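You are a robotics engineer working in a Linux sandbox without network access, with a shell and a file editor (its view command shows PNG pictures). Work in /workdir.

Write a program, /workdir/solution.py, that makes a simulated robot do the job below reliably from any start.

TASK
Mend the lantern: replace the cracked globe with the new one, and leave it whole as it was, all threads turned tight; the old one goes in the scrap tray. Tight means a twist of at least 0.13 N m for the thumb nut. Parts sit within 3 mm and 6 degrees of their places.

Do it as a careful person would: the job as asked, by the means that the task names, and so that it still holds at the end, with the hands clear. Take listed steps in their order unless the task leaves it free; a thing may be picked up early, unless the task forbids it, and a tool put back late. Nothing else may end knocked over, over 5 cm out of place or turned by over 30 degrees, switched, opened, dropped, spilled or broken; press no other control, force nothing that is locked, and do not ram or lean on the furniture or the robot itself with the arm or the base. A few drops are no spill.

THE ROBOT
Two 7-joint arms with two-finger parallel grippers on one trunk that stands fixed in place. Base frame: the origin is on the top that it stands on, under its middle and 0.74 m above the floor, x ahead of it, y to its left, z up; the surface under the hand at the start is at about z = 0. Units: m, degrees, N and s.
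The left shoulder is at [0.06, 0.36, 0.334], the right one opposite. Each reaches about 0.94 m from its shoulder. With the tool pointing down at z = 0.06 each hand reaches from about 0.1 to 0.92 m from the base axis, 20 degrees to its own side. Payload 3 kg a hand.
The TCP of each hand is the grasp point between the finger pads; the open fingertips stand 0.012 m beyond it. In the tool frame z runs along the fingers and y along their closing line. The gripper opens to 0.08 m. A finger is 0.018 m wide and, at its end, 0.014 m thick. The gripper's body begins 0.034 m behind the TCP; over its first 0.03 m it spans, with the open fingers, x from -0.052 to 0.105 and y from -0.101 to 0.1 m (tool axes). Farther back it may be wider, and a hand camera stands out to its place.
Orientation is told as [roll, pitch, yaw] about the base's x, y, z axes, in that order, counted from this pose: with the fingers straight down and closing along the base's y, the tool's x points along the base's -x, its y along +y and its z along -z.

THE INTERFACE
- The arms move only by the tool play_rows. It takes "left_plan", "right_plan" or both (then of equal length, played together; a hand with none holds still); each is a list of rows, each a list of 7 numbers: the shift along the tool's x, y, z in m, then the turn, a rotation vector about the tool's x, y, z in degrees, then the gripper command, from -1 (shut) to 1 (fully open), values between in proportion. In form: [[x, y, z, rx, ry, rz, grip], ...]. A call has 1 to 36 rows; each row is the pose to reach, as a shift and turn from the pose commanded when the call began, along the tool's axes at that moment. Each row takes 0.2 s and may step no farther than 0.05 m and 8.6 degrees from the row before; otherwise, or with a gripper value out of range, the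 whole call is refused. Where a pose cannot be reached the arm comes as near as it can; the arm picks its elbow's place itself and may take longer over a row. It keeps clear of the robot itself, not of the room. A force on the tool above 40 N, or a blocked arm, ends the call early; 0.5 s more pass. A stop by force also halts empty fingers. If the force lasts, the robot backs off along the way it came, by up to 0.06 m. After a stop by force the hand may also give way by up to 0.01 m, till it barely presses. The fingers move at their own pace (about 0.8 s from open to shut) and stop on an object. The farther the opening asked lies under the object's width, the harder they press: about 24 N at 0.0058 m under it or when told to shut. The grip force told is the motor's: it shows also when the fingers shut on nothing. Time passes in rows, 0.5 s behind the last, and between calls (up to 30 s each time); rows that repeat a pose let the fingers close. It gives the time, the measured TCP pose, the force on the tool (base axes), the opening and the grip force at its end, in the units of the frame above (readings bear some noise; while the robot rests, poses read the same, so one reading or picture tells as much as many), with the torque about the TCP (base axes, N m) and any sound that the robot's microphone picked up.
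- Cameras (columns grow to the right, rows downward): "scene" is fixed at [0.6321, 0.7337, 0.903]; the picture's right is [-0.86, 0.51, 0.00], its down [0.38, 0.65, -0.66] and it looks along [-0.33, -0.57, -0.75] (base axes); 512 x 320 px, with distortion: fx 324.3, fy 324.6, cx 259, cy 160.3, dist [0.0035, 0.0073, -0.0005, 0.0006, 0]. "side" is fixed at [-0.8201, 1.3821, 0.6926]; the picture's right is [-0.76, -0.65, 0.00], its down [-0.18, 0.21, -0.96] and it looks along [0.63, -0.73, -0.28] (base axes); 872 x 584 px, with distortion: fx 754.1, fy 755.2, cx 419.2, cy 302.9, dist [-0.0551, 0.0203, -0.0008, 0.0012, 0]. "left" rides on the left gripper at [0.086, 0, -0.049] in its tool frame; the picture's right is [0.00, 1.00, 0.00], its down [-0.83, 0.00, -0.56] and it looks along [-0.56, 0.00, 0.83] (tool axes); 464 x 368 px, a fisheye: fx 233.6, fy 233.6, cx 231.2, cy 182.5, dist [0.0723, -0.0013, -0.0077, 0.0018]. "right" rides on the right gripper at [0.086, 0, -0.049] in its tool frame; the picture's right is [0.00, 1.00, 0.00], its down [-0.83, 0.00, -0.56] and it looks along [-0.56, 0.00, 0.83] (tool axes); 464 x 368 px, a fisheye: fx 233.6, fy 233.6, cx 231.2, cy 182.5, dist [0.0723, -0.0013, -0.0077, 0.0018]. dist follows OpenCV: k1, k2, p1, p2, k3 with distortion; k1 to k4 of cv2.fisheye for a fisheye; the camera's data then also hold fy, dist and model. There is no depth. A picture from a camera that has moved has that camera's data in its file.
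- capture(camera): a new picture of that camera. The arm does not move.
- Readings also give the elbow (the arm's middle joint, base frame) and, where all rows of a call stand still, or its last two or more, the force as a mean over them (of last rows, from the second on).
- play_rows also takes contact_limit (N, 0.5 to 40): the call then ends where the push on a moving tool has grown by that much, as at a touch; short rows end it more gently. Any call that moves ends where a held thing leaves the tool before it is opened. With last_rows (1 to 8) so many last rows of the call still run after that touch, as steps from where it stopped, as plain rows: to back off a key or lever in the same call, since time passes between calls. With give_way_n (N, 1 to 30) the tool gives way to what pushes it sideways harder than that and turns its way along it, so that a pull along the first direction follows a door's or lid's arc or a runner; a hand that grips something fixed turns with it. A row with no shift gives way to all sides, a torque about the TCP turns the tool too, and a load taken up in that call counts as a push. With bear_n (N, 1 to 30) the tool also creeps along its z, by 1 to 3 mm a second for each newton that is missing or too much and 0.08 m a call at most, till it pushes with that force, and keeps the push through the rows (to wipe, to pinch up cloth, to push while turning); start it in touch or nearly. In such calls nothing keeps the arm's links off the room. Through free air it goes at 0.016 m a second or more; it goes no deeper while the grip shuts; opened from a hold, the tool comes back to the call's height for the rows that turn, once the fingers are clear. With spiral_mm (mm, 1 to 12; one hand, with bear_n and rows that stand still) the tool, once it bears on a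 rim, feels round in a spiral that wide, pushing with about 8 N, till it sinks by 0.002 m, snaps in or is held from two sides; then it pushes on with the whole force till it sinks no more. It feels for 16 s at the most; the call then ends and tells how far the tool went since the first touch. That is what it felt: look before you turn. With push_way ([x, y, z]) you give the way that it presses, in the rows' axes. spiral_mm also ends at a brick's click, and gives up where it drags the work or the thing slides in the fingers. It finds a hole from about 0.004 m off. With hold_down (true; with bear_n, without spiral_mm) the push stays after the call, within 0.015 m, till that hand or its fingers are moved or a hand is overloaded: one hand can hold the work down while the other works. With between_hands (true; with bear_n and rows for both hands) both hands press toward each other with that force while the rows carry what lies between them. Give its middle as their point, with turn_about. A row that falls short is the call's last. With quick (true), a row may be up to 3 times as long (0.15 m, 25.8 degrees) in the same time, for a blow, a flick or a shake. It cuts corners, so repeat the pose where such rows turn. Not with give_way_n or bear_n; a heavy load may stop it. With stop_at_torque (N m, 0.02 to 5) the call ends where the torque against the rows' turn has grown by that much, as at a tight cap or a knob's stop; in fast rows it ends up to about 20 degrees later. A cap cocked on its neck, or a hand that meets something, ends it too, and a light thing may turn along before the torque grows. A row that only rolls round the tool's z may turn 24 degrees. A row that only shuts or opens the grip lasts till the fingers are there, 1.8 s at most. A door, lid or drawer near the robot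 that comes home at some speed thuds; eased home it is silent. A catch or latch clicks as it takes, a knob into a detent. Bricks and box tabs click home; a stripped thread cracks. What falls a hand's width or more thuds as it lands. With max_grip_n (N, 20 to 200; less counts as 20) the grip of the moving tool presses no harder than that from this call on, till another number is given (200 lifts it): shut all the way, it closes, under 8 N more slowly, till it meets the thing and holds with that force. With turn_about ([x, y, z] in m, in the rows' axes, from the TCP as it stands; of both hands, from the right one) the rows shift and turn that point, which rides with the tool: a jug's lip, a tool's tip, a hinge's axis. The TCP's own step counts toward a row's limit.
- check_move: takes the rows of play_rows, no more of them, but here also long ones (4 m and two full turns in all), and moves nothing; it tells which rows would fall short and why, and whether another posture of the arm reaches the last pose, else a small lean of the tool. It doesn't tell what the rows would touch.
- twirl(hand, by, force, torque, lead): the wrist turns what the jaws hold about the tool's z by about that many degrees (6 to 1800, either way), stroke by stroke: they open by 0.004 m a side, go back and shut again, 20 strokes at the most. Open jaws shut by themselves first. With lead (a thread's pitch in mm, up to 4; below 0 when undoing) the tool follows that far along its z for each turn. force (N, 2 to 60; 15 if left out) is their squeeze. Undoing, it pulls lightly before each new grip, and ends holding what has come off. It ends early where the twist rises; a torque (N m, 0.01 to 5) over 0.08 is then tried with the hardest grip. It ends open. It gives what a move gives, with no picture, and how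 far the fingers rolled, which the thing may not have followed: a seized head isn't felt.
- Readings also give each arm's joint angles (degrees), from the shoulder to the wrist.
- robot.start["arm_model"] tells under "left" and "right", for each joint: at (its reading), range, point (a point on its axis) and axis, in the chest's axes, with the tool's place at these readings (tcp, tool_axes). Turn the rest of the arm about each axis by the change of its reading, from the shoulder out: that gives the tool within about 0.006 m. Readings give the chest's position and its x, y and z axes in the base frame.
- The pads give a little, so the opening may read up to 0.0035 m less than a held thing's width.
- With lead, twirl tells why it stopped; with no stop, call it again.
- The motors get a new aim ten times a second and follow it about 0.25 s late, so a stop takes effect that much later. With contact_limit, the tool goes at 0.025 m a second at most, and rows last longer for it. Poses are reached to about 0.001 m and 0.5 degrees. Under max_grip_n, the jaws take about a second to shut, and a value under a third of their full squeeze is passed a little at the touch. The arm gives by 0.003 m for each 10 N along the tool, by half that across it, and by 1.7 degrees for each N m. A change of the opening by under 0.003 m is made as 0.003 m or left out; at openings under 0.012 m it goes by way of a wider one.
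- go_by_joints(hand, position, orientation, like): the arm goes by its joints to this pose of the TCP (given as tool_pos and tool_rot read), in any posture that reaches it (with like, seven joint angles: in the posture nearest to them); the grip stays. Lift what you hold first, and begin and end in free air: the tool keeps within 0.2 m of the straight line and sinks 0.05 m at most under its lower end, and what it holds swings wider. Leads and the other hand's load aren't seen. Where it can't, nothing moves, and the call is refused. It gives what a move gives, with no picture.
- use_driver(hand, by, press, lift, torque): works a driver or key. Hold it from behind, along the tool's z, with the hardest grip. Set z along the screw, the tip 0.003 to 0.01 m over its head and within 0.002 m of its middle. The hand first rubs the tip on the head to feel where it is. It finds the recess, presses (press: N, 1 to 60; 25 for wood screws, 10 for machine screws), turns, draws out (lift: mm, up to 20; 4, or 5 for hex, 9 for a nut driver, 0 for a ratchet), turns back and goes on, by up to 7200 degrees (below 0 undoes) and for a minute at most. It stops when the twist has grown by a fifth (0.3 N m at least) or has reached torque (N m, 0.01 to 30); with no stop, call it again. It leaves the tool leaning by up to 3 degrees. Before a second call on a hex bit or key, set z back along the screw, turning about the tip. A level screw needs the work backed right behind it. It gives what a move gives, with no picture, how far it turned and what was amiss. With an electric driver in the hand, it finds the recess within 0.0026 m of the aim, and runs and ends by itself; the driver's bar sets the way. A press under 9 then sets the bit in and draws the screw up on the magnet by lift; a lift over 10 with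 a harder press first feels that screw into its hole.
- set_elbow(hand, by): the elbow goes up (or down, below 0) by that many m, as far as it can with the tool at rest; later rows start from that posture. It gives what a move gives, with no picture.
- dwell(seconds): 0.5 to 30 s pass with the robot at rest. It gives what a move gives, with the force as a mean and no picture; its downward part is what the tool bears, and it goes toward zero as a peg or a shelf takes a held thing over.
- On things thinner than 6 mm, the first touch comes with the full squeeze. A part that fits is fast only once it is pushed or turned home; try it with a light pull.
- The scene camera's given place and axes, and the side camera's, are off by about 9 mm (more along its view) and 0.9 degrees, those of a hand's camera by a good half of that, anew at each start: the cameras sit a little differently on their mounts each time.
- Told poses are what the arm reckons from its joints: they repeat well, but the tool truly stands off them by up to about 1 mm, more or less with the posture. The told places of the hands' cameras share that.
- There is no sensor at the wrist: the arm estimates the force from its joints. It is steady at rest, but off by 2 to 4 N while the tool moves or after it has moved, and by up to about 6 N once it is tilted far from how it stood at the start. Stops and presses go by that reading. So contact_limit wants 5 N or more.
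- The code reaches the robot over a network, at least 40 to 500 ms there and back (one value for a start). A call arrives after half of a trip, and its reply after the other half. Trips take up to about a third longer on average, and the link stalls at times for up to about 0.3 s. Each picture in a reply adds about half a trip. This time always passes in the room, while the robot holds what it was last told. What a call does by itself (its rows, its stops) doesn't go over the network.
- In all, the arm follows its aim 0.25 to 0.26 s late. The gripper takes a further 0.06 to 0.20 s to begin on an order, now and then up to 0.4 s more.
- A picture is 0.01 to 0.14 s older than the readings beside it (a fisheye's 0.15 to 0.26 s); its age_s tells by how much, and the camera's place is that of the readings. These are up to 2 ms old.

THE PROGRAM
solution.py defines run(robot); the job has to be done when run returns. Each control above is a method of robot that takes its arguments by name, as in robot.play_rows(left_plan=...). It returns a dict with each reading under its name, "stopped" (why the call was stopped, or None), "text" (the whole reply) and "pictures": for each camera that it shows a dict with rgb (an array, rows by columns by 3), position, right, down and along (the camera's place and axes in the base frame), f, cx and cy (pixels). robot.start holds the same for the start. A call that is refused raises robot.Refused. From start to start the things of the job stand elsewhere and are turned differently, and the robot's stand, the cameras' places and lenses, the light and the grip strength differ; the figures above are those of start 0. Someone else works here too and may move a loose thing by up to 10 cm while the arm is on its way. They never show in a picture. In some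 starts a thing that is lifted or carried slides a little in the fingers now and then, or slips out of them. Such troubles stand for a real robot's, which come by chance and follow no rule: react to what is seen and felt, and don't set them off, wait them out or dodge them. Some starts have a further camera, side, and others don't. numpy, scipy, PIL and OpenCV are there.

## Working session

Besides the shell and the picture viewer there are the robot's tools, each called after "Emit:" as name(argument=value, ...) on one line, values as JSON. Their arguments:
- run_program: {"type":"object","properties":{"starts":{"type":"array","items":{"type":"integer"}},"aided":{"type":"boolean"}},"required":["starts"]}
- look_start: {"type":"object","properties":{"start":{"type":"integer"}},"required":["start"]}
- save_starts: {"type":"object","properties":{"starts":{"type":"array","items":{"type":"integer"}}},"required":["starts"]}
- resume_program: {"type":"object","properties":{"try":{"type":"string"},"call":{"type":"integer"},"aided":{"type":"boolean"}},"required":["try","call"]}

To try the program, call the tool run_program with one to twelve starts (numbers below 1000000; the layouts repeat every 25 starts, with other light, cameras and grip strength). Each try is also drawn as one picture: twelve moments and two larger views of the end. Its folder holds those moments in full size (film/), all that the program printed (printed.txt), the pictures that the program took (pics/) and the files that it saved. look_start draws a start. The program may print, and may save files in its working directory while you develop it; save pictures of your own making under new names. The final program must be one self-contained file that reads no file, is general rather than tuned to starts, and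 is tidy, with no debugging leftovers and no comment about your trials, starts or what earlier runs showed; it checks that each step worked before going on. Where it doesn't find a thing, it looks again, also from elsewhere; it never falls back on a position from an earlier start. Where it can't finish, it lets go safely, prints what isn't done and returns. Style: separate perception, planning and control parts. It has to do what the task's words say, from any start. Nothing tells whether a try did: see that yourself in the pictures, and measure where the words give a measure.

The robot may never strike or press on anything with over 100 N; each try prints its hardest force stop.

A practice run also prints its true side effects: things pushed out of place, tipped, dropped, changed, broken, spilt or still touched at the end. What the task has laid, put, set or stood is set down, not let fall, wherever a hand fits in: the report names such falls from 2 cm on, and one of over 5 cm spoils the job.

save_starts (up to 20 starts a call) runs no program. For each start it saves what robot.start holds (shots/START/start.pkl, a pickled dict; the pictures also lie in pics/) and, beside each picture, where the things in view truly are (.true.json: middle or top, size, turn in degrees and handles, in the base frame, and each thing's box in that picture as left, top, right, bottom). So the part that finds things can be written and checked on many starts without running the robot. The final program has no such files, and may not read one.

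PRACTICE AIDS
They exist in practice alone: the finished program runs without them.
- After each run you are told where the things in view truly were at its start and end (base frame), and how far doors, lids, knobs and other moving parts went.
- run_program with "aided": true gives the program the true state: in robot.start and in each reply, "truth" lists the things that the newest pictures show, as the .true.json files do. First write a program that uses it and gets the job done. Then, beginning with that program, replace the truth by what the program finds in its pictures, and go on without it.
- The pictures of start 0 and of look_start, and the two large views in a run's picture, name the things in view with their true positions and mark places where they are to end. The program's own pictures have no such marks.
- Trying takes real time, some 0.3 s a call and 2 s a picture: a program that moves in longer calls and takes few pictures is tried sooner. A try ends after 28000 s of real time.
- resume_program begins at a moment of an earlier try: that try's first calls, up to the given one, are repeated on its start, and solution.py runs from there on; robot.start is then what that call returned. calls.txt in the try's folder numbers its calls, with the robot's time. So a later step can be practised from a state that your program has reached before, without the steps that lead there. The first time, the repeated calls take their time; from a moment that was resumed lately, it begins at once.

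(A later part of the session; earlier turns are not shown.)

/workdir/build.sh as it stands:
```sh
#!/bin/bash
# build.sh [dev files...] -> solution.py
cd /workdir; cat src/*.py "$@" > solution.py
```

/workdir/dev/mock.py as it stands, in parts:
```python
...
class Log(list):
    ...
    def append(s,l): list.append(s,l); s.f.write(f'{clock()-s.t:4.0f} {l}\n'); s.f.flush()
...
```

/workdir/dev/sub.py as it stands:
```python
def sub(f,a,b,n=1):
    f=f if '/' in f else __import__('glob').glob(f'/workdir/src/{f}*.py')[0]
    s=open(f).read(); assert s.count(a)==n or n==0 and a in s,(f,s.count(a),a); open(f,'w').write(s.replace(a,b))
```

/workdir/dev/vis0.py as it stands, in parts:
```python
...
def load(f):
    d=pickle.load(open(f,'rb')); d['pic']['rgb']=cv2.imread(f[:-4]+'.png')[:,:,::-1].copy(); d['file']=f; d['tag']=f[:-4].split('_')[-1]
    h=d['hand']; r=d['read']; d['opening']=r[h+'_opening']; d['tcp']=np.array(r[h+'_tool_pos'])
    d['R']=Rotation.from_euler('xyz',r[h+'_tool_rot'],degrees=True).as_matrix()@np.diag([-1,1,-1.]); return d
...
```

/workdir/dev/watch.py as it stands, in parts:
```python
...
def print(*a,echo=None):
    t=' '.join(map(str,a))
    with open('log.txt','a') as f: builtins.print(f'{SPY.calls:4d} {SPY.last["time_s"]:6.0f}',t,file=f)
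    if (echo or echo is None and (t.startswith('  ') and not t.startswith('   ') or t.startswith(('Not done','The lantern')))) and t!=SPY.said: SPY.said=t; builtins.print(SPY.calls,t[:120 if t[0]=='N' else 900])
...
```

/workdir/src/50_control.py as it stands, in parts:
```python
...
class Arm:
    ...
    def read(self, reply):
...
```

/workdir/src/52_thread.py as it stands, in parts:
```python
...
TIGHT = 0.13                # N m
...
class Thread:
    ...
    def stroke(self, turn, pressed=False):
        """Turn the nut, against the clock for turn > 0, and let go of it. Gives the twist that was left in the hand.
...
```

Emit:
run_program(starts=[300,302,303,304,305,306,307,309,310,311,312,313], aided=true)

```text
start 300: the program ran to its end; ended at 969 s after 568 calls; force stops 0; side effects: none; picture: runs/055_start300/film.png
truly, at the start (base frame, m): lantern base middle [0.187, -0.039, 0.095], turned -124.0 degrees; new globe middle [0.224, 0.122, 0.035], turned -163.0 degrees; wire guard middle [0.189, -0.037, 0.101], turned -124.0 degrees; lantern hood middle [0.189, -0.037, 0.158], turned -124.0 degrees; thumb nut middle [0.189, -0.037, 0.186], turned -124.0 degrees; cracked globe middle [0.189, -0.037, 0.087], turned -124.0 degrees; lamp scrap top [0.339, -0.261, 0.004], turned -59.0 degrees; lamp cells box middle [0.6, -0.39, 0.035], turned -92.0 degrees; scrap tray middle [0.339, -0.261, 0.018], turned -59.0 degrees; spare globes box middle [0.6, -0.15, 0.045], turned -89.0 degrees
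truly, at the end (base frame, m): lantern base middle [0.191, -0.038, 0.095], turned -123.0 degrees; new globe middle [0.193, -0.036, 0.087], turned -152.0 degrees; lantern reflector middle [0.193, -0.036, 0.125], turned -123.0 degrees; wire guard middle [0.193, -0.036, 0.1], turned -124.0 degrees; lantern hood middle [0.193, -0.036, 0.158], turned -155.0 degrees; thumb nut middle [0.193, -0.036, 0.186], turned -19.0 degrees; cracked globe middle [0.343, -0.262, 0.039], turned -73.0 degrees; lamp scrap top [0.339, -0.261, 0.004], turned -59.0 degrees
558   the thumb nut took a twist of 0.22 N m
563     tight -34 from base -118.0 nut 15.0 rel 133.0 z 0.193 to base -123.0 nut -19.0 rel 104.0 z 0.186
568 The lantern is mended.

start 302: the program ran to its end; ended at 902 s after 610 calls; force stops 0; side effects: none; picture: runs/055_start302/film.png
truly, at the start (base frame, m): lantern base middle [0.339, -0.225, 0.095], turned -148.0 degrees; new globe middle [0.132, -0.17, 0.035], turned -170.0 degrees; lantern reflector middle [0.341, -0.223, 0.126], turned -148.0 degrees; wire guard middle [0.341, -0.223, 0.101], turned -148.0 degrees; lantern hood middle [0.341, -0.223, 0.158], turned -148.0 degrees; thumb nut middle [0.341, -0.223, 0.186], turned -148.0 degrees; cracked globe middle [0.341, -0.223, 0.087], turned -148.0 degrees; lamp scrap top [0.312, -0.461, 0.004], turned 47.0 degrees; leaflet middle [0.573, -0.068, 0.133], turned -87.0 degrees; scrap tray middle [0.312, -0.461, 0.018], turned 47.0 degrees; spare globes box middle [0.65, -0.4, 0.045], turned -89.0 degrees
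truly, at the end (base frame, m): lantern base middle [0.356, -0.219, 0.095], turned -138.0 degrees; new globe middle [0.359, -0.218, 0.087], turned -141.0 degrees; lantern reflector middle [0.359, -0.218, 0.125], turned -138.0 degrees; wire guard middle [0.359, -0.218, 0.1], turned -135.0 degrees; lantern hood middle [0.358, -0.218, 0.158], turned -139.0 degrees; thumb nut middle [0.358, -0.218, 0.186], turned 38.0 degrees; cracked globe middle [0.307, -0.46, 0.039], turned -168.0 degrees; lamp scrap top [0.312, -0.461, 0.004], turned 47.0 degrees; line spool middle [0.26, 0.92, 0.029], turned -90.0 degrees
601   the thumb nut took a twist of 0.16 N m
606     tight -76 from base -123.0 nut 99.0 rel 222.0 z 0.193 to base -138.0 nut 38.0 rel 176.0 z 0.186
610 The lantern is mended.

start 303: the program ran to its end; ended at 1119 s after 670 calls; force stops 0; side effects: none; picture: runs/055_start303/film.png
truly, at the start (base frame, m): lantern base middle [0.191, 0.163, 0.095], turned -66.0 degrees; new globe middle [0.184, 0.037, 0.035], turned 86.0 degrees; wire guard middle [0.189, 0.166, 0.101], turned -66.0 degrees; lantern hood middle [0.189, 0.166, 0.158], turned -66.0 degrees; thumb nut middle [0.189, 0.166, 0.186], turned -66.0 degrees; cracked globe middle [0.189, 0.166, 0.087], turned -66.0 degrees; lamp scrap top [0.143, -0.161, 0.004], turned -71.0 degrees; leaflet middle [0.431, 0.377, 0.133], turned -78.0 degrees; spare globes box middle [0.55, -0.1, 0.045], turned -89.0 degrees
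truly, at the end (base frame, m): lantern base middle [0.185, 0.17, 0.095], turned -68.0 degrees; new globe middle [0.184, 0.173, 0.087], turned 122.0 degrees; wire guard middle [0.183, 0.173, 0.101], turned -69.0 degrees; lantern hood middle [0.184, 0.173, 0.158], turned -69.0 degrees; thumb nut middle [0.184, 0.173, 0.186], turned 149.0 degrees; cracked globe middle [0.139, -0.163, 0.039], turned -59.0 degrees; lamp scrap top [0.143, -0.161, 0.004], turned -71.0 degrees
661   the thumb nut took a twist of 0.16 N m
666     tight -40 from base -59.0 nut -178.0 rel 241.0 z 0.193 to base -68.0 nut 149.0 rel 217.0 z 0.186
670 The lantern is mended.

start 304: the program ran to its end; ended at 1013 s after 637 calls; force stops 0; side effects: none; picture: runs/055_start304/film.png
truly, at the start (base frame, m): lantern base middle [0.154, -0.019, 0.095], turned -53.0 degrees; new globe middle [0.158, 0.135, 0.035], turned -162.0 degrees; lantern reflector middle [0.152, -0.017, 0.126], turned -53.0 degrees; wire guard middle [0.152, -0.017, 0.101], turned -53.0 degrees; lantern hood middle [0.152, -0.017, 0.158], turned -53.0 degrees; thumb nut middle [0.152, -0.017, 0.186], turned -53.0 degrees; cracked globe middle [0.152, -0.017, 0.087], turned -53.0 degrees; lamp scrap top [0.16, -0.189, 0.004], turned -113.0 degrees; spare globes box middle [0.6, -0.05, 0.045], turned -89.0 degrees; lamp cells box middle [0.6, -0.29, 0.035], turned -92.0 degrees; scrap tray middle [0.16, -0.189, 0.018], turned -113.0 degrees; leaflet middle [0.475, 0.372, 0.133], turned -75.0 degrees
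truly, at the end (base frame, m): lantern base middle [0.15, -0.01, 0.095], turned -54.0 degrees; new globe middle [0.149, -0.008, 0.087], turned -170.0 degrees; lantern reflector middle [0.149, -0.008, 0.125], turned -70.0 degrees; wire guard middle [0.149, -0.008, 0.1], turned -59.0 degrees; lantern hood middle [0.148, -0.008, 0.158], turned -18.0 degrees; thumb nut middle [0.149, -0.008, 0.186], turned 142.0 degrees; cracked globe middle [0.155, -0.188, 0.039], turned -76.0 degrees; lamp scrap top [0.16, -0.189, 0.004], turned -113.0 degrees
627   the thumb nut took a twist of 0.17 N m
632     tight -58 from base -41.0 nut -179.0 rel 222.0 z 0.193 to base -54.0 nut 142.0 rel 196.0 z 0.186
637 The lantern is mended.

start 305: the program ran to its end; ended at 1068 s after 806 calls; force stops 0; side effects: none; picture: runs/055_start305/film.png
truly, at the start (base frame, m): lantern base middle [0.286, 0.316, 0.095], turned -99.0 degrees; new globe middle [0.224, 0.132, 0.035], turned 171.0 degrees; lantern reflector middle [0.286, 0.319, 0.126], turned -99.0 degrees; wire guard middle [0.286, 0.319, 0.101], turned -99.0 degrees; lantern hood middle [0.286, 0.319, 0.158], turned -99.0 degrees; thumb nut middle [0.286, 0.319, 0.186], turned -99.0 degrees; cracked globe middle [0.286, 0.319, 0.087], turned -99.0 degrees; lamp scrap top [0.194, -0.158, 0.004], turned -65.0 degrees; spare globes box middle [0.65, 0.0, 0.045], turned -89.0 degrees; leaflet middle [0.524, 0.435, 0.133], turned -77.0 degrees; lamp cells box middle [0.65, -0.24, 0.035], turned -92.0 degrees
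truly, at the end (base frame, m): lantern base middle [0.291, 0.322, 0.095], turned -92.0 degrees; new globe middle [0.292, 0.325, 0.087], turned 167.0 degrees; lantern reflector middle [0.291, 0.325, 0.125], turned -47.0 degrees; wire guard middle [0.291, 0.325, 0.101], turned -96.0 degrees; lantern hood middle [0.291, 0.325, 0.158], turned -89.0 degrees; thumb nut middle [0.291, 0.325, 0.186], turned 95.0 degrees; cracked globe middle [0.196, -0.159, 0.039], turned -88.0 degrees; lamp scrap top [0.194, -0.158, 0.004], turned -65.0 degrees
419   the cracked globe has been moved
797   the thumb nut took a twist of 0.19 N m
802     tight 8 from base -88.0 nut 97.0 rel 185.0 z 0.193 to base -92.0 nut 95.0 rel 187.0 z 0.186
806 The lantern is mended.

start 306: the program ran to its end; ended at 1045 s after 633 calls; force stops 0; side effects: none; picture: runs/055_start306/film.png
truly, at the start (base frame, m): lantern base middle [0.259, 0.14, 0.095], turned -81.0 degrees; new globe middle [0.084, 0.205, 0.035], turned -97.0 degrees; wire guard middle [0.259, 0.142, 0.101], turned -81.0 degrees; lantern hood middle [0.259, 0.142, 0.158], turned -81.0 degrees; thumb nut middle [0.259, 0.142, 0.186], turned -81.0 degrees; cracked globe middle [0.259, 0.142, 0.087], turned -81.0 degrees; lamp scrap top [0.194, -0.16, 0.004], turned -72.0 degrees; spare globes box middle [0.6, 0.0, 0.045], turned -89.0 degrees; lamp cells box middle [0.6, -0.24, 0.035], turned -92.0 degrees; leaflet middle [0.437, 0.549, 0.133], turned -80.0 degrees
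truly, at the end (base frame, m): lantern base middle [0.257, 0.152, 0.095], turned -76.0 degrees; new globe middle [0.256, 0.156, 0.087], turned -104.0 degrees; lantern reflector middle [0.256, 0.156, 0.125], turned -56.0 degrees; wire guard middle [0.256, 0.156, 0.1], turned -76.0 degrees; lantern hood middle [0.257, 0.156, 0.158], turned -81.0 degrees; thumb nut middle [0.256, 0.155, 0.186], turned 124.0 degrees; cracked globe middle [0.197, -0.157, 0.039], turned -69.0 degrees; lamp scrap top [0.194, -0.16, 0.004], turned -72.0 degrees
622   the thumb nut took a twist of 0.18 N m
627     tight -42 from base -65.0 nut 166.0 rel 231.0 z 0.193 to base -76.0 nut 124.0 rel 200.0 z 0.186
633 The lantern is mended.

start 307: the program ran to its end; ended at 1187 s after 916 calls; force stops 0; side effects: none; picture: runs/055_start307/film.png
truly, at the start (base frame, m): lantern base middle [0.163, -0.228, 0.095], turned -24.0 degrees; new globe middle [0.281, -0.263, 0.035], turned -132.0 degrees; lantern reflector middle [0.16, -0.227, 0.126], turned -24.0 degrees; wire guard middle [0.16, -0.227, 0.101], turned -24.0 degrees; lantern hood middle [0.16, -0.227, 0.158], turned -24.0 degrees; thumb nut middle [0.16, -0.227, 0.186], turned -24.0 degrees; cracked globe middle [0.16, -0.227, 0.087], turned -24.0 degrees; lamp scrap top [0.285, -0.449, 0.004], turned 140.0 degrees; leaflet middle [0.561, 0.131, 0.133], turned -71.0 degrees; scrap tray middle [0.285, -0.449, 0.018], turned 140.0 degrees; spare globes box middle [0.65, -0.4, 0.045], turned -89.0 degrees
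truly, at the end (base frame, m): lantern base middle [0.165, -0.226, 0.095], turned -23.0 degrees; new globe middle [0.162, -0.226, 0.087], turned -134.0 degrees; lantern reflector middle [0.162, -0.225, 0.125], turned -6.0 degrees; wire guard middle [0.162, -0.225, 0.1], turned -23.0 degrees; lantern hood middle [0.162, -0.225, 0.158], turned -113.0 degrees; thumb nut middle [0.162, -0.225, 0.186], turned 179.0 degrees; cracked globe middle [0.282, -0.451, 0.039], turned -21.0 degrees; lamp scrap top [0.285, -0.449, 0.004], turned 140.0 degrees; line spool middle [0.26, 0.92, 0.029], turned -90.0 degrees
907   the thumb nut took a twist of 0.16 N m
912     tight -50 from base -21.0 nut -131.0 rel 250.0 z 0.193 to base -23.0 nut 179.0 rel 202.0 z 0.186
916 The lantern is mended.

start 309: the program ran to its end; ended at 945 s after 613 calls; force stops 0; side effects: none; picture: runs/055_start309/film.png
truly, at the start (base frame, m): lantern base middle [0.075, 0.148, 0.095], turned -129.0 degrees; new globe middle [0.191, 0.014, 0.035], turned -141.0 degrees; lantern reflector middle [0.077, 0.15, 0.126], turned -129.0 degrees; wire guard middle [0.077, 0.15, 0.101], turned -129.0 degrees; lantern hood middle [0.077, 0.15, 0.158], turned -129.0 degrees; thumb nut middle [0.077, 0.15, 0.186], turned -129.0 degrees; cracked globe middle [0.077, 0.15, 0.087], turned -129.0 degrees; lamp scrap top [0.184, -0.205, 0.004], turned -70.0 degrees; spare globes box middle [0.55, -0.05, 0.045], turned -89.0 degrees; leaflet middle [0.401, 0.332, 0.133], turned -106.0 degrees; lamp cells box middle [0.55, -0.29, 0.035], turned -92.0 degrees
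truly, at the end (base frame, m): lantern base middle [0.086, 0.142, 0.095], turned -125.0 degrees; new globe middle [0.088, 0.144, 0.087], turned -152.0 degrees; lantern reflector middle [0.088, 0.144, 0.125], turned -171.0 degrees; wire guard middle [0.088, 0.144, 0.101], turned -126.0 degrees; lantern hood middle [0.087, 0.144, 0.158], turned -132.0 degrees; thumb nut middle [0.087, 0.144, 0.186], turned 78.0 degrees; cracked globe middle [0.187, -0.203, 0.039], turned 98.0 degrees; lamp scrap top [0.184, -0.205, 0.004], turned -70.0 degrees
320   the cracked globe has been moved
604   the thumb nut took a twist of 0.15 N m
609     tight -32 from base -113.0 nut 116.0 rel 229.0 z 0.193 to base -125.0 nut 78.0 rel 203.0 z 0.186
613 The lantern is mended.

start 310: the program ran to its end; ended at 934 s after 645 calls; force stops 0; side effects: none; picture: runs/055_start310/film.png
truly, at the start (base frame, m): lantern base middle [0.179, 0.098, 0.095], turned -153.0 degrees; new globe middle [0.131, -0.081, 0.035], turned -10.0 degrees; lantern reflector middle [0.181, 0.099, 0.126], turned -153.0 degrees; wire guard middle [0.181, 0.099, 0.101], turned -153.0 degrees; lantern hood middle [0.181, 0.099, 0.158], turned -153.0 degrees; thumb nut middle [0.181, 0.099, 0.186], turned -153.0 degrees; cracked globe middle [0.181, 0.099, 0.087], turned -153.0 degrees; lamp scrap top [0.218, -0.263, 0.004], turned -127.0 degrees; leaflet middle [0.588, 0.44, 0.133], turned -82.0 degrees; lamp cells box middle [0.65, -0.34, 0.035], turned -92.0 degrees; spare globes box middle [0.65, -0.1, 0.045], turned -89.0 degrees
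truly, at the end (base frame, m): lantern base middle [0.181, 0.098, 0.095], turned -159.0 degrees; new globe middle [0.184, 0.098, 0.087], turned -40.0 degrees; lantern reflector middle [0.184, 0.099, 0.125], turned -161.0 degrees; wire guard middle [0.184, 0.099, 0.1], turned -168.0 degrees; lantern hood middle [0.183, 0.099, 0.158], turned -151.0 degrees; thumb nut middle [0.184, 0.099, 0.186], turned 28.0 degrees; cracked globe middle [0.223, -0.262, 0.039], turned -115.0 degrees; lamp scrap top [0.218, -0.263, 0.004], turned -127.0 degrees
338   the left hand did not get there: stopped in row 4 (left hand): the held thing left the tool; the commanded pose is now the measured one
637   the thumb nut took a twist of 0.31 N m
642     tight -50 from base -144.0 nut 78.0 rel 222.0 z 0.193 to base -159.0 nut 28.0 rel 187.0 z 0.186
645 The lantern is mended.

start 311: the program ran to its end; ended at 866 s after 602 calls; force stops 0; side effects: none; picture: runs/055_start311/film.png
truly, at the start (base frame, m): lantern base middle [0.325, -0.247, 0.095], turned -65.0 degrees; new globe middle [0.183, -0.146, 0.035], turned -74.0 degrees; wire guard middle [0.324, -0.244, 0.101], turned -65.0 degrees; lantern hood middle [0.324, -0.244, 0.158], turned -65.0 degrees; thumb nut middle [0.324, -0.244, 0.186], turned -65.0 degrees; cracked globe middle [0.324, -0.244, 0.087], turned -65.0 degrees; lamp scrap top [0.246, -0.45, 0.004], turned -85.0 degrees; leaflet middle [0.553, 0.024, 0.133], turned -88.0 degrees; spare globes box middle [0.65, -0.4, 0.045], turned -89.0 degrees; scrap tray middle [0.246, -0.45, 0.018], turned -85.0 degrees; lamp cells box middle [0.65, -0.64, 0.035], turned -92.0 degrees
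truly, at the end (base frame, m): lantern base middle [0.33, -0.25, 0.095], turned -63.0 degrees; new globe middle [0.33, -0.248, 0.087], turned -52.0 degrees; lantern reflector middle [0.33, -0.248, 0.125], turned -63.0 degrees; wire guard middle [0.33, -0.248, 0.1], turned -62.0 degrees; lantern hood middle [0.329, -0.248, 0.158], turned -87.0 degrees; thumb nut middle [0.329, -0.248, 0.186], turned 127.0 degrees; cracked globe middle [0.252, -0.447, 0.039], turned -70.0 degrees; lamp scrap top [0.246, -0.45, 0.004], turned -85.0 degrees; line spool middle [0.26, 0.92, 0.029], turned -90.0 degrees
592   the thumb nut took a twist of 0.17 N m
597     tight -60 from base -55.0 nut 175.0 rel 230.0 z 0.193 to base -63.0 nut 127.0 rel 190.0 z 0.186
602 The lantern is mended.

start 312: the program ran to its end; ended at 974 s after 594 calls; force stops 0; side effects: none; picture: runs/055_start312/film.png
truly, at the start (base frame, m): lantern base middle [0.106, 0.137, 0.095], turned -134.0 degrees; new globe middle [0.173, -0.004, 0.035], turned 137.0 degrees; wire guard middle [0.108, 0.139, 0.101], turned -134.0 degrees; lantern hood middle [0.108, 0.139, 0.158], turned -134.0 degrees; thumb nut middle [0.108, 0.139, 0.186], turned -134.0 degrees; cracked globe middle [0.108, 0.139, 0.087], turned -134.0 degrees; lamp scrap top [0.16, -0.164, 0.004], turned -113.0 degrees; leaflet middle [0.511, 0.472, 0.133], turned -95.0 degrees; spare globes box middle [0.6, -0.05, 0.045], turned -89.0 degrees; lamp cells box middle [0.6, -0.29, 0.035], turned -92.0 degrees
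truly, at the end (base frame, m): lantern base middle [0.101, 0.137, 0.095], turned -124.0 degrees; new globe middle [0.102, 0.14, 0.087], turned 119.0 degrees; lantern reflector middle [0.102, 0.14, 0.125], turned -155.0 degrees; wire guard middle [0.102, 0.14, 0.1], turned -123.0 degrees; lantern hood middle [0.102, 0.14, 0.158], turned -5.0 degrees; thumb nut middle [0.102, 0.139, 0.186], turned 54.0 degrees; cracked globe middle [0.163, -0.17, 0.039], turned -77.0 degrees; lamp scrap top [0.16, -0.164, 0.004], turned -113.0 degrees
380   the thumb nut has been moved
586   the thumb nut took a twist of 0.20 N m
591     tight -52 from base -122.0 nut 98.0 rel 220.0 z 0.193 to base -124.0 nut 54.0 rel 178.0 z 0.186
594 The lantern is mended.

start 313: the program ran to its end; ended at 1183 s after 613 calls; force stops 0; side effects: none; picture: runs/055_start313/film.png
truly, at the start (base frame, m): lantern base middle [0.124, 0.085, 0.095], turned -126.0 degrees; new globe middle [0.211, 0.202, 0.035], turned -70.0 degrees; wire guard middle [0.126, 0.087, 0.101], turned -126.0 degrees; lantern hood middle [0.126, 0.087, 0.158], turned -126.0 degrees; thumb nut middle [0.126, 0.087, 0.186], turned -126.0 degrees; cracked globe middle [0.126, 0.087, 0.087], turned -126.0 degrees; lamp scrap top [0.17, -0.106, 0.004], turned -65.0 degrees; leaflet middle [0.409, 0.421, 0.133], turned -83.0 degrees; spare globes box middle [0.55, 0.0, 0.045], turned -89.0 degrees; lamp cells box middle [0.55, -0.24, 0.035], turned -92.0 degrees
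truly, at the end (base frame, m): lantern base middle [0.119, 0.097, 0.095], turned -132.0 degrees; new globe middle [0.121, 0.099, 0.087], turned 167.0 degrees; lantern reflector middle [0.121, 0.099, 0.125], turned -104.0 degrees; wire guard middle [0.121, 0.099, 0.1], turned -135.0 degrees; lantern hood middle [0.12, 0.099, 0.158], turned -133.0 degrees; thumb nut middle [0.121, 0.1, 0.186], turned 61.0 degrees; cracked globe middle [0.17, -0.106, 0.039], turned -39.0 degrees; lamp scrap top [0.17, -0.106, 0.004], turned -65.0 degrees
604   the thumb nut took a twist of 0.15 N m
609     tight -60 from base -111.0 nut 120.0 rel 231.0 z 0.193 to base -132.0 nut 61.0 rel 193.0 z 0.186
613 The lantern is mended.
```

```bash
cd /workdir; awk '/put on the thumb nut/{f=1} f' runs/055_start305/log.txt | grep -v "_stroke" | cut -c1-150 | (head -16; echo ...; tail -16); for d in runs/055_start*; do echo -n "$(basename $d) "; awk '/put on the thumb nut/{f=1} f' $d/log.txt | grep -E "sink gap|seek_hole" | sed -e 's/force.*//' | cut -c18- | tr '\n' '|'; echo; done
```

```text
 493    716 put on the thumb nut
 495    718       find p081_r_base lantern 6 shift [0.0, 0.6, -0.2] q 0.66 top 0.76 err [1.1, 1.0]
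 496    719      right tilt 0 hd 315.0 goal [0.29 0.32 0.18] merit 4.6
 498    721       find p082_r_look thumb nut 1 shift [0.1, 0.5, -1.4] q 0.74 top 0.74 err [1.0, 2.0]
 500    723       find p083_r_look thumb nut 1 shift [-0.1, -0.6, 0.1] q 0.77 top 0.77 err [0.9, 1.4]
 505    730      carry high False turn 0.0 goal [0.294 0.323 0.184]
 511    736       [stop] play_rows stopped in row 10 (right hand): the force on the tool changed by as much as was asked; the commanded pose now 
 511    739       sink gap 7.0 off [-0.2, 0.2, 7.0] force [ 1.7 -2.  -0.3]
 512    739       hold p084_r_held thumb nut [1.8, 0.4, 0.0] lean 0.0 true ([0.2, -0.2, -0.5], 0)
 513    739       [stop] play_rows stopped in row 3 (right hand): it sank and bears again, or is held from two sides; the commanded pose is now t
 513    743       seek_hole [-0.8, -1.2, -6.9] 
 514    743       [stop] play_rows stopped in row 7 (right hand): the force on the tool changed by as much as was asked; the commanded pose now l
 514    745       sink gap 0.1 off [-1.0, -1.0, 0.1] force [ 0.8 -1.2  0.7]
 517    748       find p085_r_left lantern 7 shift [0.5, 0.2, -0.2] q 0.68 top 0.62 err [1.6, 1.2]
 518    749 tighten the thumb nut
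 518    749      right tilt 0 hd 15.0 goal False merit 5.0
...
ore: base -90.0 nut 134.0 rel 224.0 z 0.186
 765   1023       stroke -8 undone 40 twist 0.05 before: base -90.0 nut 126.0 rel 216.0 z 0.186
 773   1031       stroke -8 undone 32 twist 0.09 before: base -90.0 nut 118.0 rel 208.0 z 0.186
 781   1039       stroke -8 undone 24 twist -0.06 before: base -91.0 nut 111.0 rel 202.0 z 0.186
 789   1048       stroke -8 undone 16 twist -0.08 before: base -91.0 nut 103.0 rel 194.0 z 0.186
 797   1055       stroke -8 undone 8 twist 0.19 before: base -92.0 nut 95.0 rel 187.0 z 0.186
 797   1055   the thumb nut took a twist of 0.19 N m
 801   1059       find p119_r_left lantern 7 shift [-0.3, 0.5, -0.1] q 0.74 top 0.66 err [1.0, 1.0]
 802   1061     tight 8 from base -88.0 nut 97.0 rel 185.0 z 0.193 to base -92.0 nut 95.0 rel 187.0 z 0.186
 806   1068 The lantern is mended.
055_start300  sink gap -0.3 off [-0.9, 0.4, -0.3] |
055_start302  sink gap 0.3 off [0.5, -0.4, 0.3] |
055_start303  sink gap -0.3 off [0.7, -0.4, -0.3] |
055_start304  sink gap 4.3 off [0.1, -0.6, 4.3] | seek_hole [-0.9, 3.5, -5.0] | sink gap -0.9 off [-0.5, 2.5, -0.9] |
055_start305  sink gap 7.0 off [-0.2, 0.2, 7.0] | seek_hole [-0.8, -1.2, -6.9] | sink gap 0.1 off [-1.0, -1.0, 0.1] |
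055_start306  sink gap 5.1 off [0.4, -0.3, 5.1] | seek_hole [-1.9, 3.5, -4.6] | sink gap 0.3 off [-0.8, 2.2, 0.3] |
055_start307  sink gap 0.0 off [0.2, 0.1, 0.0] |
055_start309  sink gap 4.8 off [-0.3, 0.4, 4.8] | seek_hole [-0.1, 4.9, -5.4] | sink gap -0.8 off [-0.2, 5.1, -0.8] |
055_start310  sink gap -0.1 off [-0.7, -0.4, -0.1] |
055_start311  sink gap 0.2 off [0.0, -0.7, 0.2] |
055_start312  sink gap 5.9 off [0.4, 1.0, 5.9] | seek_hole [-0.5, -1.6, -6.0] | sink gap -0.1 off [-0.1, -0.6, -0.1] |
055_start313  sink gap 5.0 off [-0.2, -0.1, 5.0] | seek_hole [-4.3, 2.0, -4.3] | sink gap 0.4 off [-3.7, 1.7, 0.4] |
```

```bash
cd /workdir; for s in 305 303 309 313; do echo == $s; grep -E " stroke -" runs/055_start$s/log.txt | tail -11 | cut -c18-110; done; grep -E " stroke [0-9]" runs/055_start305/log.txt | head -6 | cut -c18-110; grep -E " stroke -" runs/055_start305/log.txt | head -4 | cut -c18-110
```

```text
== 305
 stroke -90 undone 180 twist 0.11 before: base -90.0 nut -93.0 rel 357.0 z 0.187
 stroke -90 undone 90 twist 0.03 before: base -90.0 nut 177.0 rel 267.0 z 0.186
 stroke -18 undone 72 twist 0.09 before: base -90.0 nut 158.0 rel 248.0 z 0.186
 stroke -8 undone 64 twist 0.02 before: base -90.0 nut 150.0 rel 240.0 z 0.186
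 stroke -8 undone 56 twist 0.11 before: base -90.0 nut 142.0 rel 232.0 z 0.186
 stroke -8 undone 48 twist -0.03 before: base -90.0 nut 134.0 rel 224.0 z 0.186
 stroke -8 undone 40 twist 0.05 before: base -90.0 nut 126.0 rel 216.0 z 0.186
 stroke -8 undone 32 twist 0.09 before: base -90.0 nut 118.0 rel 208.0 z 0.186
 stroke -8 undone 24 twist -0.06 before: base -91.0 nut 111.0 rel 202.0 z 0.186
 stroke -8 undone 16 twist -0.08 before: base -91.0 nut 103.0 rel 194.0 z 0.186
 stroke -8 undone 8 twist 0.19 before: base -92.0 nut 95.0 rel 187.0 z 0.186
== 303
 stroke -120 undone 90 twist -0.01 before: base -61.0 nut -92.0 rel 329.0 z 0.186
 stroke -18 undone 72 twist 0.05 before: base -61.0 nut -110.0 rel 311.0 z 0.186
 stroke -18 undone 54 twist -0.01 before: base -61.0 nut -128.0 rel 293.0 z 0.186
 stroke -18 undone 36 twist -0.0 before: base -61.0 nut -146.0 rel 275.0 z 0.186
 stroke -18 undone 18 twist 0.05 before: base -61.0 nut -164.0 rel 257.0 z 0.186
 stroke -18 undone 0 twist 0.09 before: base -61.0 nut 178.0 rel 239.0 z 0.186
 stroke -8 undone -8 twist 0.1 before: base -61.0 nut 171.0 rel 232.0 z 0.186
 stroke -8 undone -16 twist 0.07 before: base -61.0 nut 163.0 rel 224.0 z 0.186
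 stroke -8 undone -24 twist 0.07 before: base -68.0 nut 156.0 rel 224.0 z 0.186
 stroke -8 undone -32 twist 0.06 before: base -68.0 nut 154.0 rel 222.0 z 0.186
 stroke -8 undone -40 twist 0.16 before: base -68.0 nut 149.0 rel 217.0 z 0.186
== 309
 stroke -180 undone 180 twist 0.01 before: base -123.0 nut -68.0 rel 55.0 z 0.187
 stroke -90 undone 90 twist -0.02 before: base -123.0 nut -159.0 rel 324.0 z 0.186
 stroke -18 undone 72 twist 0.03 before: base -123.0 nut -177.0 rel 306.0 z 0.186
 stroke -18 undone 54 twist -0.03 before: base -123.0 nut 165.0 rel 288.0 z 0.186
 stroke -18 undone 36 twist 0.01 before: base -123.0 nut 147.0 rel 270.0 z 0.186
 stroke -18 undone 18 twist -0.0 before: base -123.0 nut 128.0 rel 251.0 z 0.186
 stroke -18 undone 0 twist 0.09 before: base -123.0 nut 110.0 rel 233.0 z 0.186
 stroke -8 undone -8 twist 0.03 before: base -124.0 nut 102.0 rel 226.0 z 0.186
 stroke -8 undone -16 twist 0.13 before: base -124.0 nut 94.0 rel 218.0 z 0.186
 stroke -8 undone -24 twist 0.15 before: base -124.0 nut 86.0 rel 210.0 z 0.186
 stroke -8 undone -32 twist 0.14 before: base -125.0 nut 78.0 rel 203.0 z 0.186
== 313
 stroke -90 undone 90 twist -0.01 before: base -131.0 nut -151.0 rel 340.0 z 0.186
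 stroke -18 undone 72 twist -0.05 before: base -131.0 nut -169.0 rel 322.0 z 0.186
 stroke -18 undone 54 twist -0.02 before: base -131.0 nut 173.0 rel 304.0 z 0.186
 stroke -18 undone 36 twist -0.0 before: base -131.0 nut 156.0 rel 287.0 z 0.186
 stroke -18 undone 18 twist -0.0 before: base -131.0 nut 138.0 rel 269.0 z 0.186
 stroke -18 undone 0 twist 0.03 before: base -132.0 nut 120.0 rel 252.0 z 0.186
 stroke -18 undone -18 twist 0.05 before: base -132.0 nut 102.0 rel 234.0 z 0.186
 stroke -18 undone -36 twist 0.13 before: base -132.0 nut 84.0 rel 216.0 z 0.186
 stroke -8 undone -44 twist 0.09 before: base -132.0 nut 76.0 rel 208.0 z 0.186
 stroke -8 undone -52 twist 0.15 before: base -132.0 nut 68.0 rel 200.0 z 0.186
 stroke -8 undone -60 twist 0.15 before: base -132.0 nut 61.0 rel 193.0 z 0.186
 stroke 20 undone 20 twist 0.18 before: base -93.0 nut -80.0 rel 13.0 z 0.186
 stroke 20 undone 40 twist 0.03 before: base -90.0 nut -60.0 rel 30.0 z 0.186
 stroke 20 undone 60 twist -0.04 before: base -90.0 nut -39.0 rel 51.0 z 0.186
 stroke 20 undone 80 twist 0.03 before: base -90.0 nut -20.0 rel 70.0 z 0.186
 stroke 80 undone 160 twist 0.12 before: base -90.0 nut 61.0 rel 151.0 z 0.186
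 stroke 80 undone 240 twist -0.06 before: base -90.0 nut 141.0 rel 231.0 z 0.187
 stroke -90 undone 2070 twist 0.02 before: base -88.0 nut 7.0 rel 95.0 z 0.193
 stroke -90 undone 1980 twist -0.08 before: base -88.0 nut -83.0 rel 5.0 z 0.193
 stroke -90 undone 1890 twist 0.07 before: base -88.0 nut -174.0 rel 274.0 z 0.192
 stroke -90 undone 1800 twist -0.07 before: base -88.0 nut 97.0 rel 185.0 z 0.192
```

```bash
cd /workdir/dev; cat > a_.py <<'E'
import re,glob,numpy as np,pickle
from PIL import Image,ImageDraw
R={}
for f in sorted(glob.glob('/workdir/runs/0[345]*/log.txt')):
    L=open(f).read()
    for m in re.finditer(r'tight (-?\d+) from base \S+ nut \S+ rel (\S+)',L):
        rel0=float(m[2]); S=re.findall(r'stroke (-\d+) undone (-?\d+) twist (\S+) before: base (\S+) nut \S+ rel (\S+)',L[:m.start()])
        if len(S)<12: continue
        rows=[(int(t),int(u),float(tw),(rel0-float(r)+180)%360-180,float(b)) for t,u,tw,b,r in S if int(u)<85]
        R[f[14:-8]]=np.array(rows)
pickle.dump(R,open('tw.pkl','wb'))
A=np.concatenate(list(R.values())); print(len(R),len(A))
for lo in range(-90,60,6):
    s=A[(A[:,3]>=lo)&(A[:,3]<lo+6)]
    if len(s): print(lo,len(s),np.percentile(s[:,2],[10,50,90]).round(2),s[:,2].std().round(3))
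print('final',sorted(int(r[-1,3]) for r in R.values()))
print('count-true',sorted(int(-r[0,1]-r[0,3]) for r in R.values()))
print('noise',sorted(round(float(np.sqrt(np.mean(r[r[:,3]<-5,2]**2))),2) for r in R.values()))
E
python3 a_.py; ls ../runs | cut -c1-3 | uniq -c | tr '\n' ' '; cat ../runs/035_start*/printed.txt | cut -c1-200 | head -30
```

```text
37 435
-90 5 [0.   0.01 0.02] 0.009
-84 6 [-0.03 -0.02  0.04] 0.029
-78 15 [-0.04 -0.01  0.04] 0.057
-72 10 [-0.05  0.02  0.07] 0.051
-66 8 [-0.01  0.02  0.07] 0.035
-60 18 [-0.04 -0.    0.02] 0.042
-54 9 [-0.03 -0.01  0.04] 0.03
-48 7 [-0.02  0.01  0.07] 0.042
-42 18 [-0.05 -0.    0.04] 0.029
-36 13 [-0.05  0.    0.05] 0.035
-30 8 [-0.08 -0.02  0.03] 0.048
-24 16 [-0.06  0.02  0.05] 0.049
-18 11 [-0.06  0.05  0.1 ] 0.072
-12 11 [-0.04  0.05  0.08] 0.055
-6 16 [0.   0.05 0.12] 0.05
0 15 [-0.03  0.04  0.11] 0.061
6 18 [0.02 0.08 0.15] 0.06
12 23 [0.07 0.1  0.17] 0.044
18 33 [0.01 0.11 0.2 ] 0.078
24 24 [0.09 0.14 0.22] 0.055
30 23 [0.01 0.12 0.17] 0.058
36 20 [-0.02  0.06  0.17] 0.078
42 6 [-0.02  0.16  0.22] 0.1
48 5 [-0.01  0.02  0.12] 0.063
54 10 [-0.01  0.03  0.1 ] 0.043
final [-2, 9, 13, 14, 14, 18, 18, 22, 22, 22, 24, 24, 26, 26, 26, 27, 29, 31, 33, 34, 35, 38, 40, 40, 40, 40, 41, 42, 42, 43, 46, 48, 86, 90, 98, 111, 123]
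count-true [-66, -65, -58, -52, -50, -11, -9, -4, -3, -3, -2, -1, 1, 2, 2, 3, 3, 3, 4, 4, 5, 5, 5, 6, 7, 8, 9, 10, 10, 13, 14, 14, 15, 16, 19, 21, 23]
noise [0.01, 0.02, 0.02, 0.02, 0.03, 0.03, 0.03, 0.03, 0.03, 0.03, 0.03, 0.03, 0.04, 0.04, 0.04, 0.04, 0.04, 0.04, 0.04, 0.05, 0.05, 0.07, 0.12, nan, nan, nan, nan, nan, 0.04, 0.04, 0.05, 0.05, 0.05, 0.05, 0.06, 0.07, 0.08]
      1 003       1 004       1 005       1 006       1 007       1 008       1 009       1 010       1 011       1 012       1 013       1 014       1 015       1 016       1 017       1 018       1 019       4 020       1 021       2 022       3 023       6 024       6 025       1 026      12 027       8 028       1 029       1 030       1 031      12 032      12 033       4 034       6 035       1 036       1 037       1 038       1 039       1 040       1 041       1 042       1 043      12 044       1 045       1 046       1 047       1 048       1 049       1 050       1 051      12 052       1 053       1 054      12 055 214     tight -54 from base -124.0 nut -59.0 rel 65.0 z 0.186 to base -125.0 nut -139.0 rel 346.0 z 0.186
214   FINAL (-14.0, -125.0) -54
348     tight -81 from base -114.0 nut -38.0 rel 76.0 z 0.186 to base -129.0 nut -134.0 rel 355.0 z 0.186
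348   FINAL (-5.0, -129.0) -81
488     tight -83 from base -129.0 nut -37.0 rel 92.0 z 0.186 to base -148.0 nut -179.0 rel 329.0 z 0.186
488   FINAL (-31.0, -148.0) -83
207 CRASH ", line 1548, in leave
    self.glide(arm, look_point(self.world.feet[part], arm.heading, grasp), skip=there)
    ~~~~~~~~~~^^^^^^^^^^^^^^^^^^^^^^^^^^^^^^^^^^^^^^^^^^^^^^^^^^^^^^^^^^^^^^^^^^^^^^
202     tight -58 from base -55.0 nut 18.0 rel 73.0 z 0.186 to base -60.0 nut -89.0 rel 331.0 z 0.186
202   FINAL (-29.0, -60.0) -58
329     tight -49 from base -60.0 nut 10.0 rel 70.0 z 0.186 to base -66.0 nut -76.0 rel 350.0 z 0.186
329   FINAL (-10.0, -66.0) -49
442     tight -23 from base -66.0 nut 24.0 rel 90.0 z 0.186 to base -68.0 nut -64.0 rel 4.0 z 0.186
442   FINAL (4.0, -68.0) -23
220     tight -81 from base -125.0 nut -59.0 rel 66.0 z 0.186 to base -131.0 nut -169.0 rel 322.0 z 0.186
220   FINAL (-38.0, -131.0) -81
325     tight -65 from base -101.0 nut -81.0 rel 20.0 z 0.186 to base -105.0 nut -129.0 rel 336.0 z 0.186
325   FINAL (-24.0, -105.0) -65
460     tight -64 from base -93.0 nut -10.0 rel 83.0 z 0.186 to base -106.0 nut -121.0 rel 345.0 z 0.186
460   FINAL (-15.0, -106.0) -64
227     tight -71 from base -73.0 nut -19.0 rel 54.0 z 0.186 to base -87.0 nut -108.0 rel 339.0 z 0.186
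227   FINAL (-21.0, -87.0) -71
351     tight -55 from base -83.0 nut -9.0 rel 74.0 z 0.186 to base -90.0 nut -112.0 rel 338.0 z 0.186
351   FINAL (-22.0, -90.0) -55
480     tight -69 from base -90.0 nut -12.0 rel 78.0 z 0.186 to base -100.0 nut -133.0 rel 327.0 z 0.186
480   FINAL (-33.0, -100.0) -69
201     tight -47 from base -48.0 nut 24.0 rel 72.0 z 0.186 to base -51.0 nut -65.0 rel 346.0 z 0.186
201   FINAL (-14.0, -51.0) -47
339     tight -58 from base -50.0 nut 37.0 rel 87.0 z 0.186 to base -55.0 nut -80.0 rel 335.0 z 0.186
numpy/_core/fromnumeric.py:3860: RuntimeWarning: Mean of empty slice.
  return _methods._mean(a, axis=axis, dtype=dtype,
numpy/_core/_methods.py:144: RuntimeWarning: invalid value encountered in scalar divide
  ret = ret.dtype.type(ret / rcount)
```

```bash
cd /workdir/dev; cat > b_.py <<'E'
import pickle,numpy as np
R=pickle.load(open('tw.pkl','rb'))
for k,r in R.items():
    if k.startswith('035') : continue
    s=r[r[:,3]>-25]; db=np.diff(r[:,4],prepend=r[0,4])[r[:,3]>-25]
    print(k[:3]+k[9:].rjust(4),' '.join(f"{int(x[3])}:{int(round(x[2]*100))}"+('*'*min(3,int(-b//2)) if b<-1.5 else '') for x,b in zip(s,db)))
E
python3 b_.py | cut -c1-170; for f in ../runs/035_start*/log.txt; do grep -E "stroke -(8|18) " $f | sed -E 's/.*twist (\S+) before: base (\S+) nut \S+ rel (\S+).*/\3 \1 \2/' | awk '{r=$1>180?$1-360:$1; if(r<50) printf "%d:%d%s ", -r, $2*100, (NR>1&&$3-b<-1.5&&$3-b>-12)?"*":""; b=$3} END{print ""}'; done | cut -c1-220
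```

```text
032   0 -23:3 -5:7 3:3 6:13* 14:10 20:6* 26:17*
032  10 -22:0 -4:5 13:11 21:8 20:18* 14:9
032  11 -15:-1 2:-1 20:16 26:14* 34:12 42:15
032  12 -15:10 -10:8 -2:-1 5:12 13:21
032  14 -17:5 -5:14** 1:19* 9:22
032  18 -13:20 -6:6 2:2 9:7 14:20*
032   2 -19:2 -2:5 14:14 20:24* 22:13**
032   7 -15:5 2:4 17:10* 21:10** 29:9 32:11 33:19*
044 115 -22:3 -4:1 13:9 19:10* 26:8 31:13* 35:9* 41:18*
044 116 -13:6 5:10 12:4 20:10 22:18** 17:5** 24:14
044 117 -24:7 -23:2 -5:7 10:2* 28:8 35:20 43:24
044 118 -24:-9 -6:0 9:11* 13:17* 18:18*
044 120 -7:5 11:13 14:17** 22:24
044 121 -9:0 9:-2 27:11 31:11* 38:12 40:24**
044 122 -7:2 11:6 28:12 32:12** 39:17 40:7***
044 124 -15:5 3:9 11:18 18:20
044 126 -23:-3 -5:5 12:7 20:4 27:11 35:13 38:6** 40:15***
044 133 -19:0 -8:7* 0:3 8:11 14:10* 18:15** 22:11*
053 206 -10:-4 8:3 24:21* 24:24*** 27:33**
054 209 -21:2 -4:1 14:16 22:13 28:16 34:12*
055 300 -21:1 -3:4 14:13 21:14 29:22
055 302 -15:-7 3:4 15:13* 16:9* 24:12 31:13 39:12 46:16
055 303 -16:5 2:9 9:10 17:7 17:7*** 19:6 24:16
055 304 -9:7 8:8 16:10 19:11 19:2 27:15 26:17*
055 305 -23:9 -17:-6 -9:-8 -2:19
055 306 -22:-3 -4:3 8:8*** 16:11 23:18 31:16
055 307 -15:-1 3:6 20:12 27:12 35:12 40:10* 48:16
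055 309 -22:0 -4:9 3:3 11:13 19:15 26:14
055 310 -24:-11 -7:11 0:-6 7:3 23:31* 27:15* 35:3
055 311 -10:5 8:1 24:13 32:12 32:17* 40:14
055 312 -8:-2 9:3 27:15 35:14 42:20
055 313 -21:3 -3:5 15:13 23:9 31:15 38:15
-48:-3 -30:-7 -15:16 -15:6 -9:2 -1:8 7:15 14:15 -39:-2 -22:3 -40:2* -23:6 -10:22* -8:3* 0:9 5:20* -39:0 -22:3 -6:4 4:5* 17:18* 20:8* 26:13 31:22* 
-37:3 -19:5 -1:5 10:9* 10:9 18:16 12:9* 18:9 
-36:-1 -19:1 -1:-1 17:14 22:14* 29:17 -35:3 -19:8 -13:-4 -6:22 -4:5* 4:8 10:12* -35:3 -17:18 -10:23 -4:30* 
-48:8 -40:0 -33:5 -15:2 2:4 9:5* 24:18* 30:11 38:28 -2:5 15:11 22:8 24:17 24:15* -47:-4 -29:0 -12:5 -5:9* 3:9 6:5* 7:18* 15:14 
-37:-2 -19:11 -16:7* -9:4 -1:2 0:4* 8:7 14:6* 17:12* 21:17* -39:1 -20:-1 -2:7 5:11 11:5* 14:16* 22:14 -41:4 -23:6 -11:4* 6:7 11:9* 18:14 25:14 33:13 
-36:1 -18:10 -14:11 -9:5* -2:6 6:14 14:11 -43:-1 -35:4 -17:-2 0:8 8:10 16:12 19:14* 25:15 -38:-4 -20:3 -2:11 5:10 8:14* 15:10 
```

```bash
cd /workdir/dev; python3 - <<'E'
from sub import sub
sub('52',"""        A single reading of the twist may come out too low, so several firm ones have to add up.
""","""        A single reading of the twist is rough, so several firm ones have to add up, and none counts before the seat is due.
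""")
sub('52',"""            twists.append(self.stroke(-8 if twists else -18, pressed=True))
            if twists[0] < 0.07 or (len(twists) > 2 and max(twists[1:]) < 0.05):
                twists = []
            firm = [twist for twist in twists if twist > 0.06]
            self.tight = len(twists) > 2 and max(twists) > TIGHT and (sum(firm) > 0.45 or len(twists) > 7)
""","""            twists.append(self.stroke(-9 if twists else -18, pressed=True))
            if self.undone > 0 or max(twists[-3:]) <= FIRM:
                twists = []
            self.tight = sum(twist for twist in twists if twist > FIRM) > 0.6 and max(twists) > TIGHT
""")
sub('52',"""TIGHT = 0.13                # N m
""","""TIGHT, FIRM = 0.13, 0.06    # N m: the twist that is asked for, and the least that stands out from the noise
""")
E
cd ..; ./build.sh dev/watch.py
```

```text
(no output)
```

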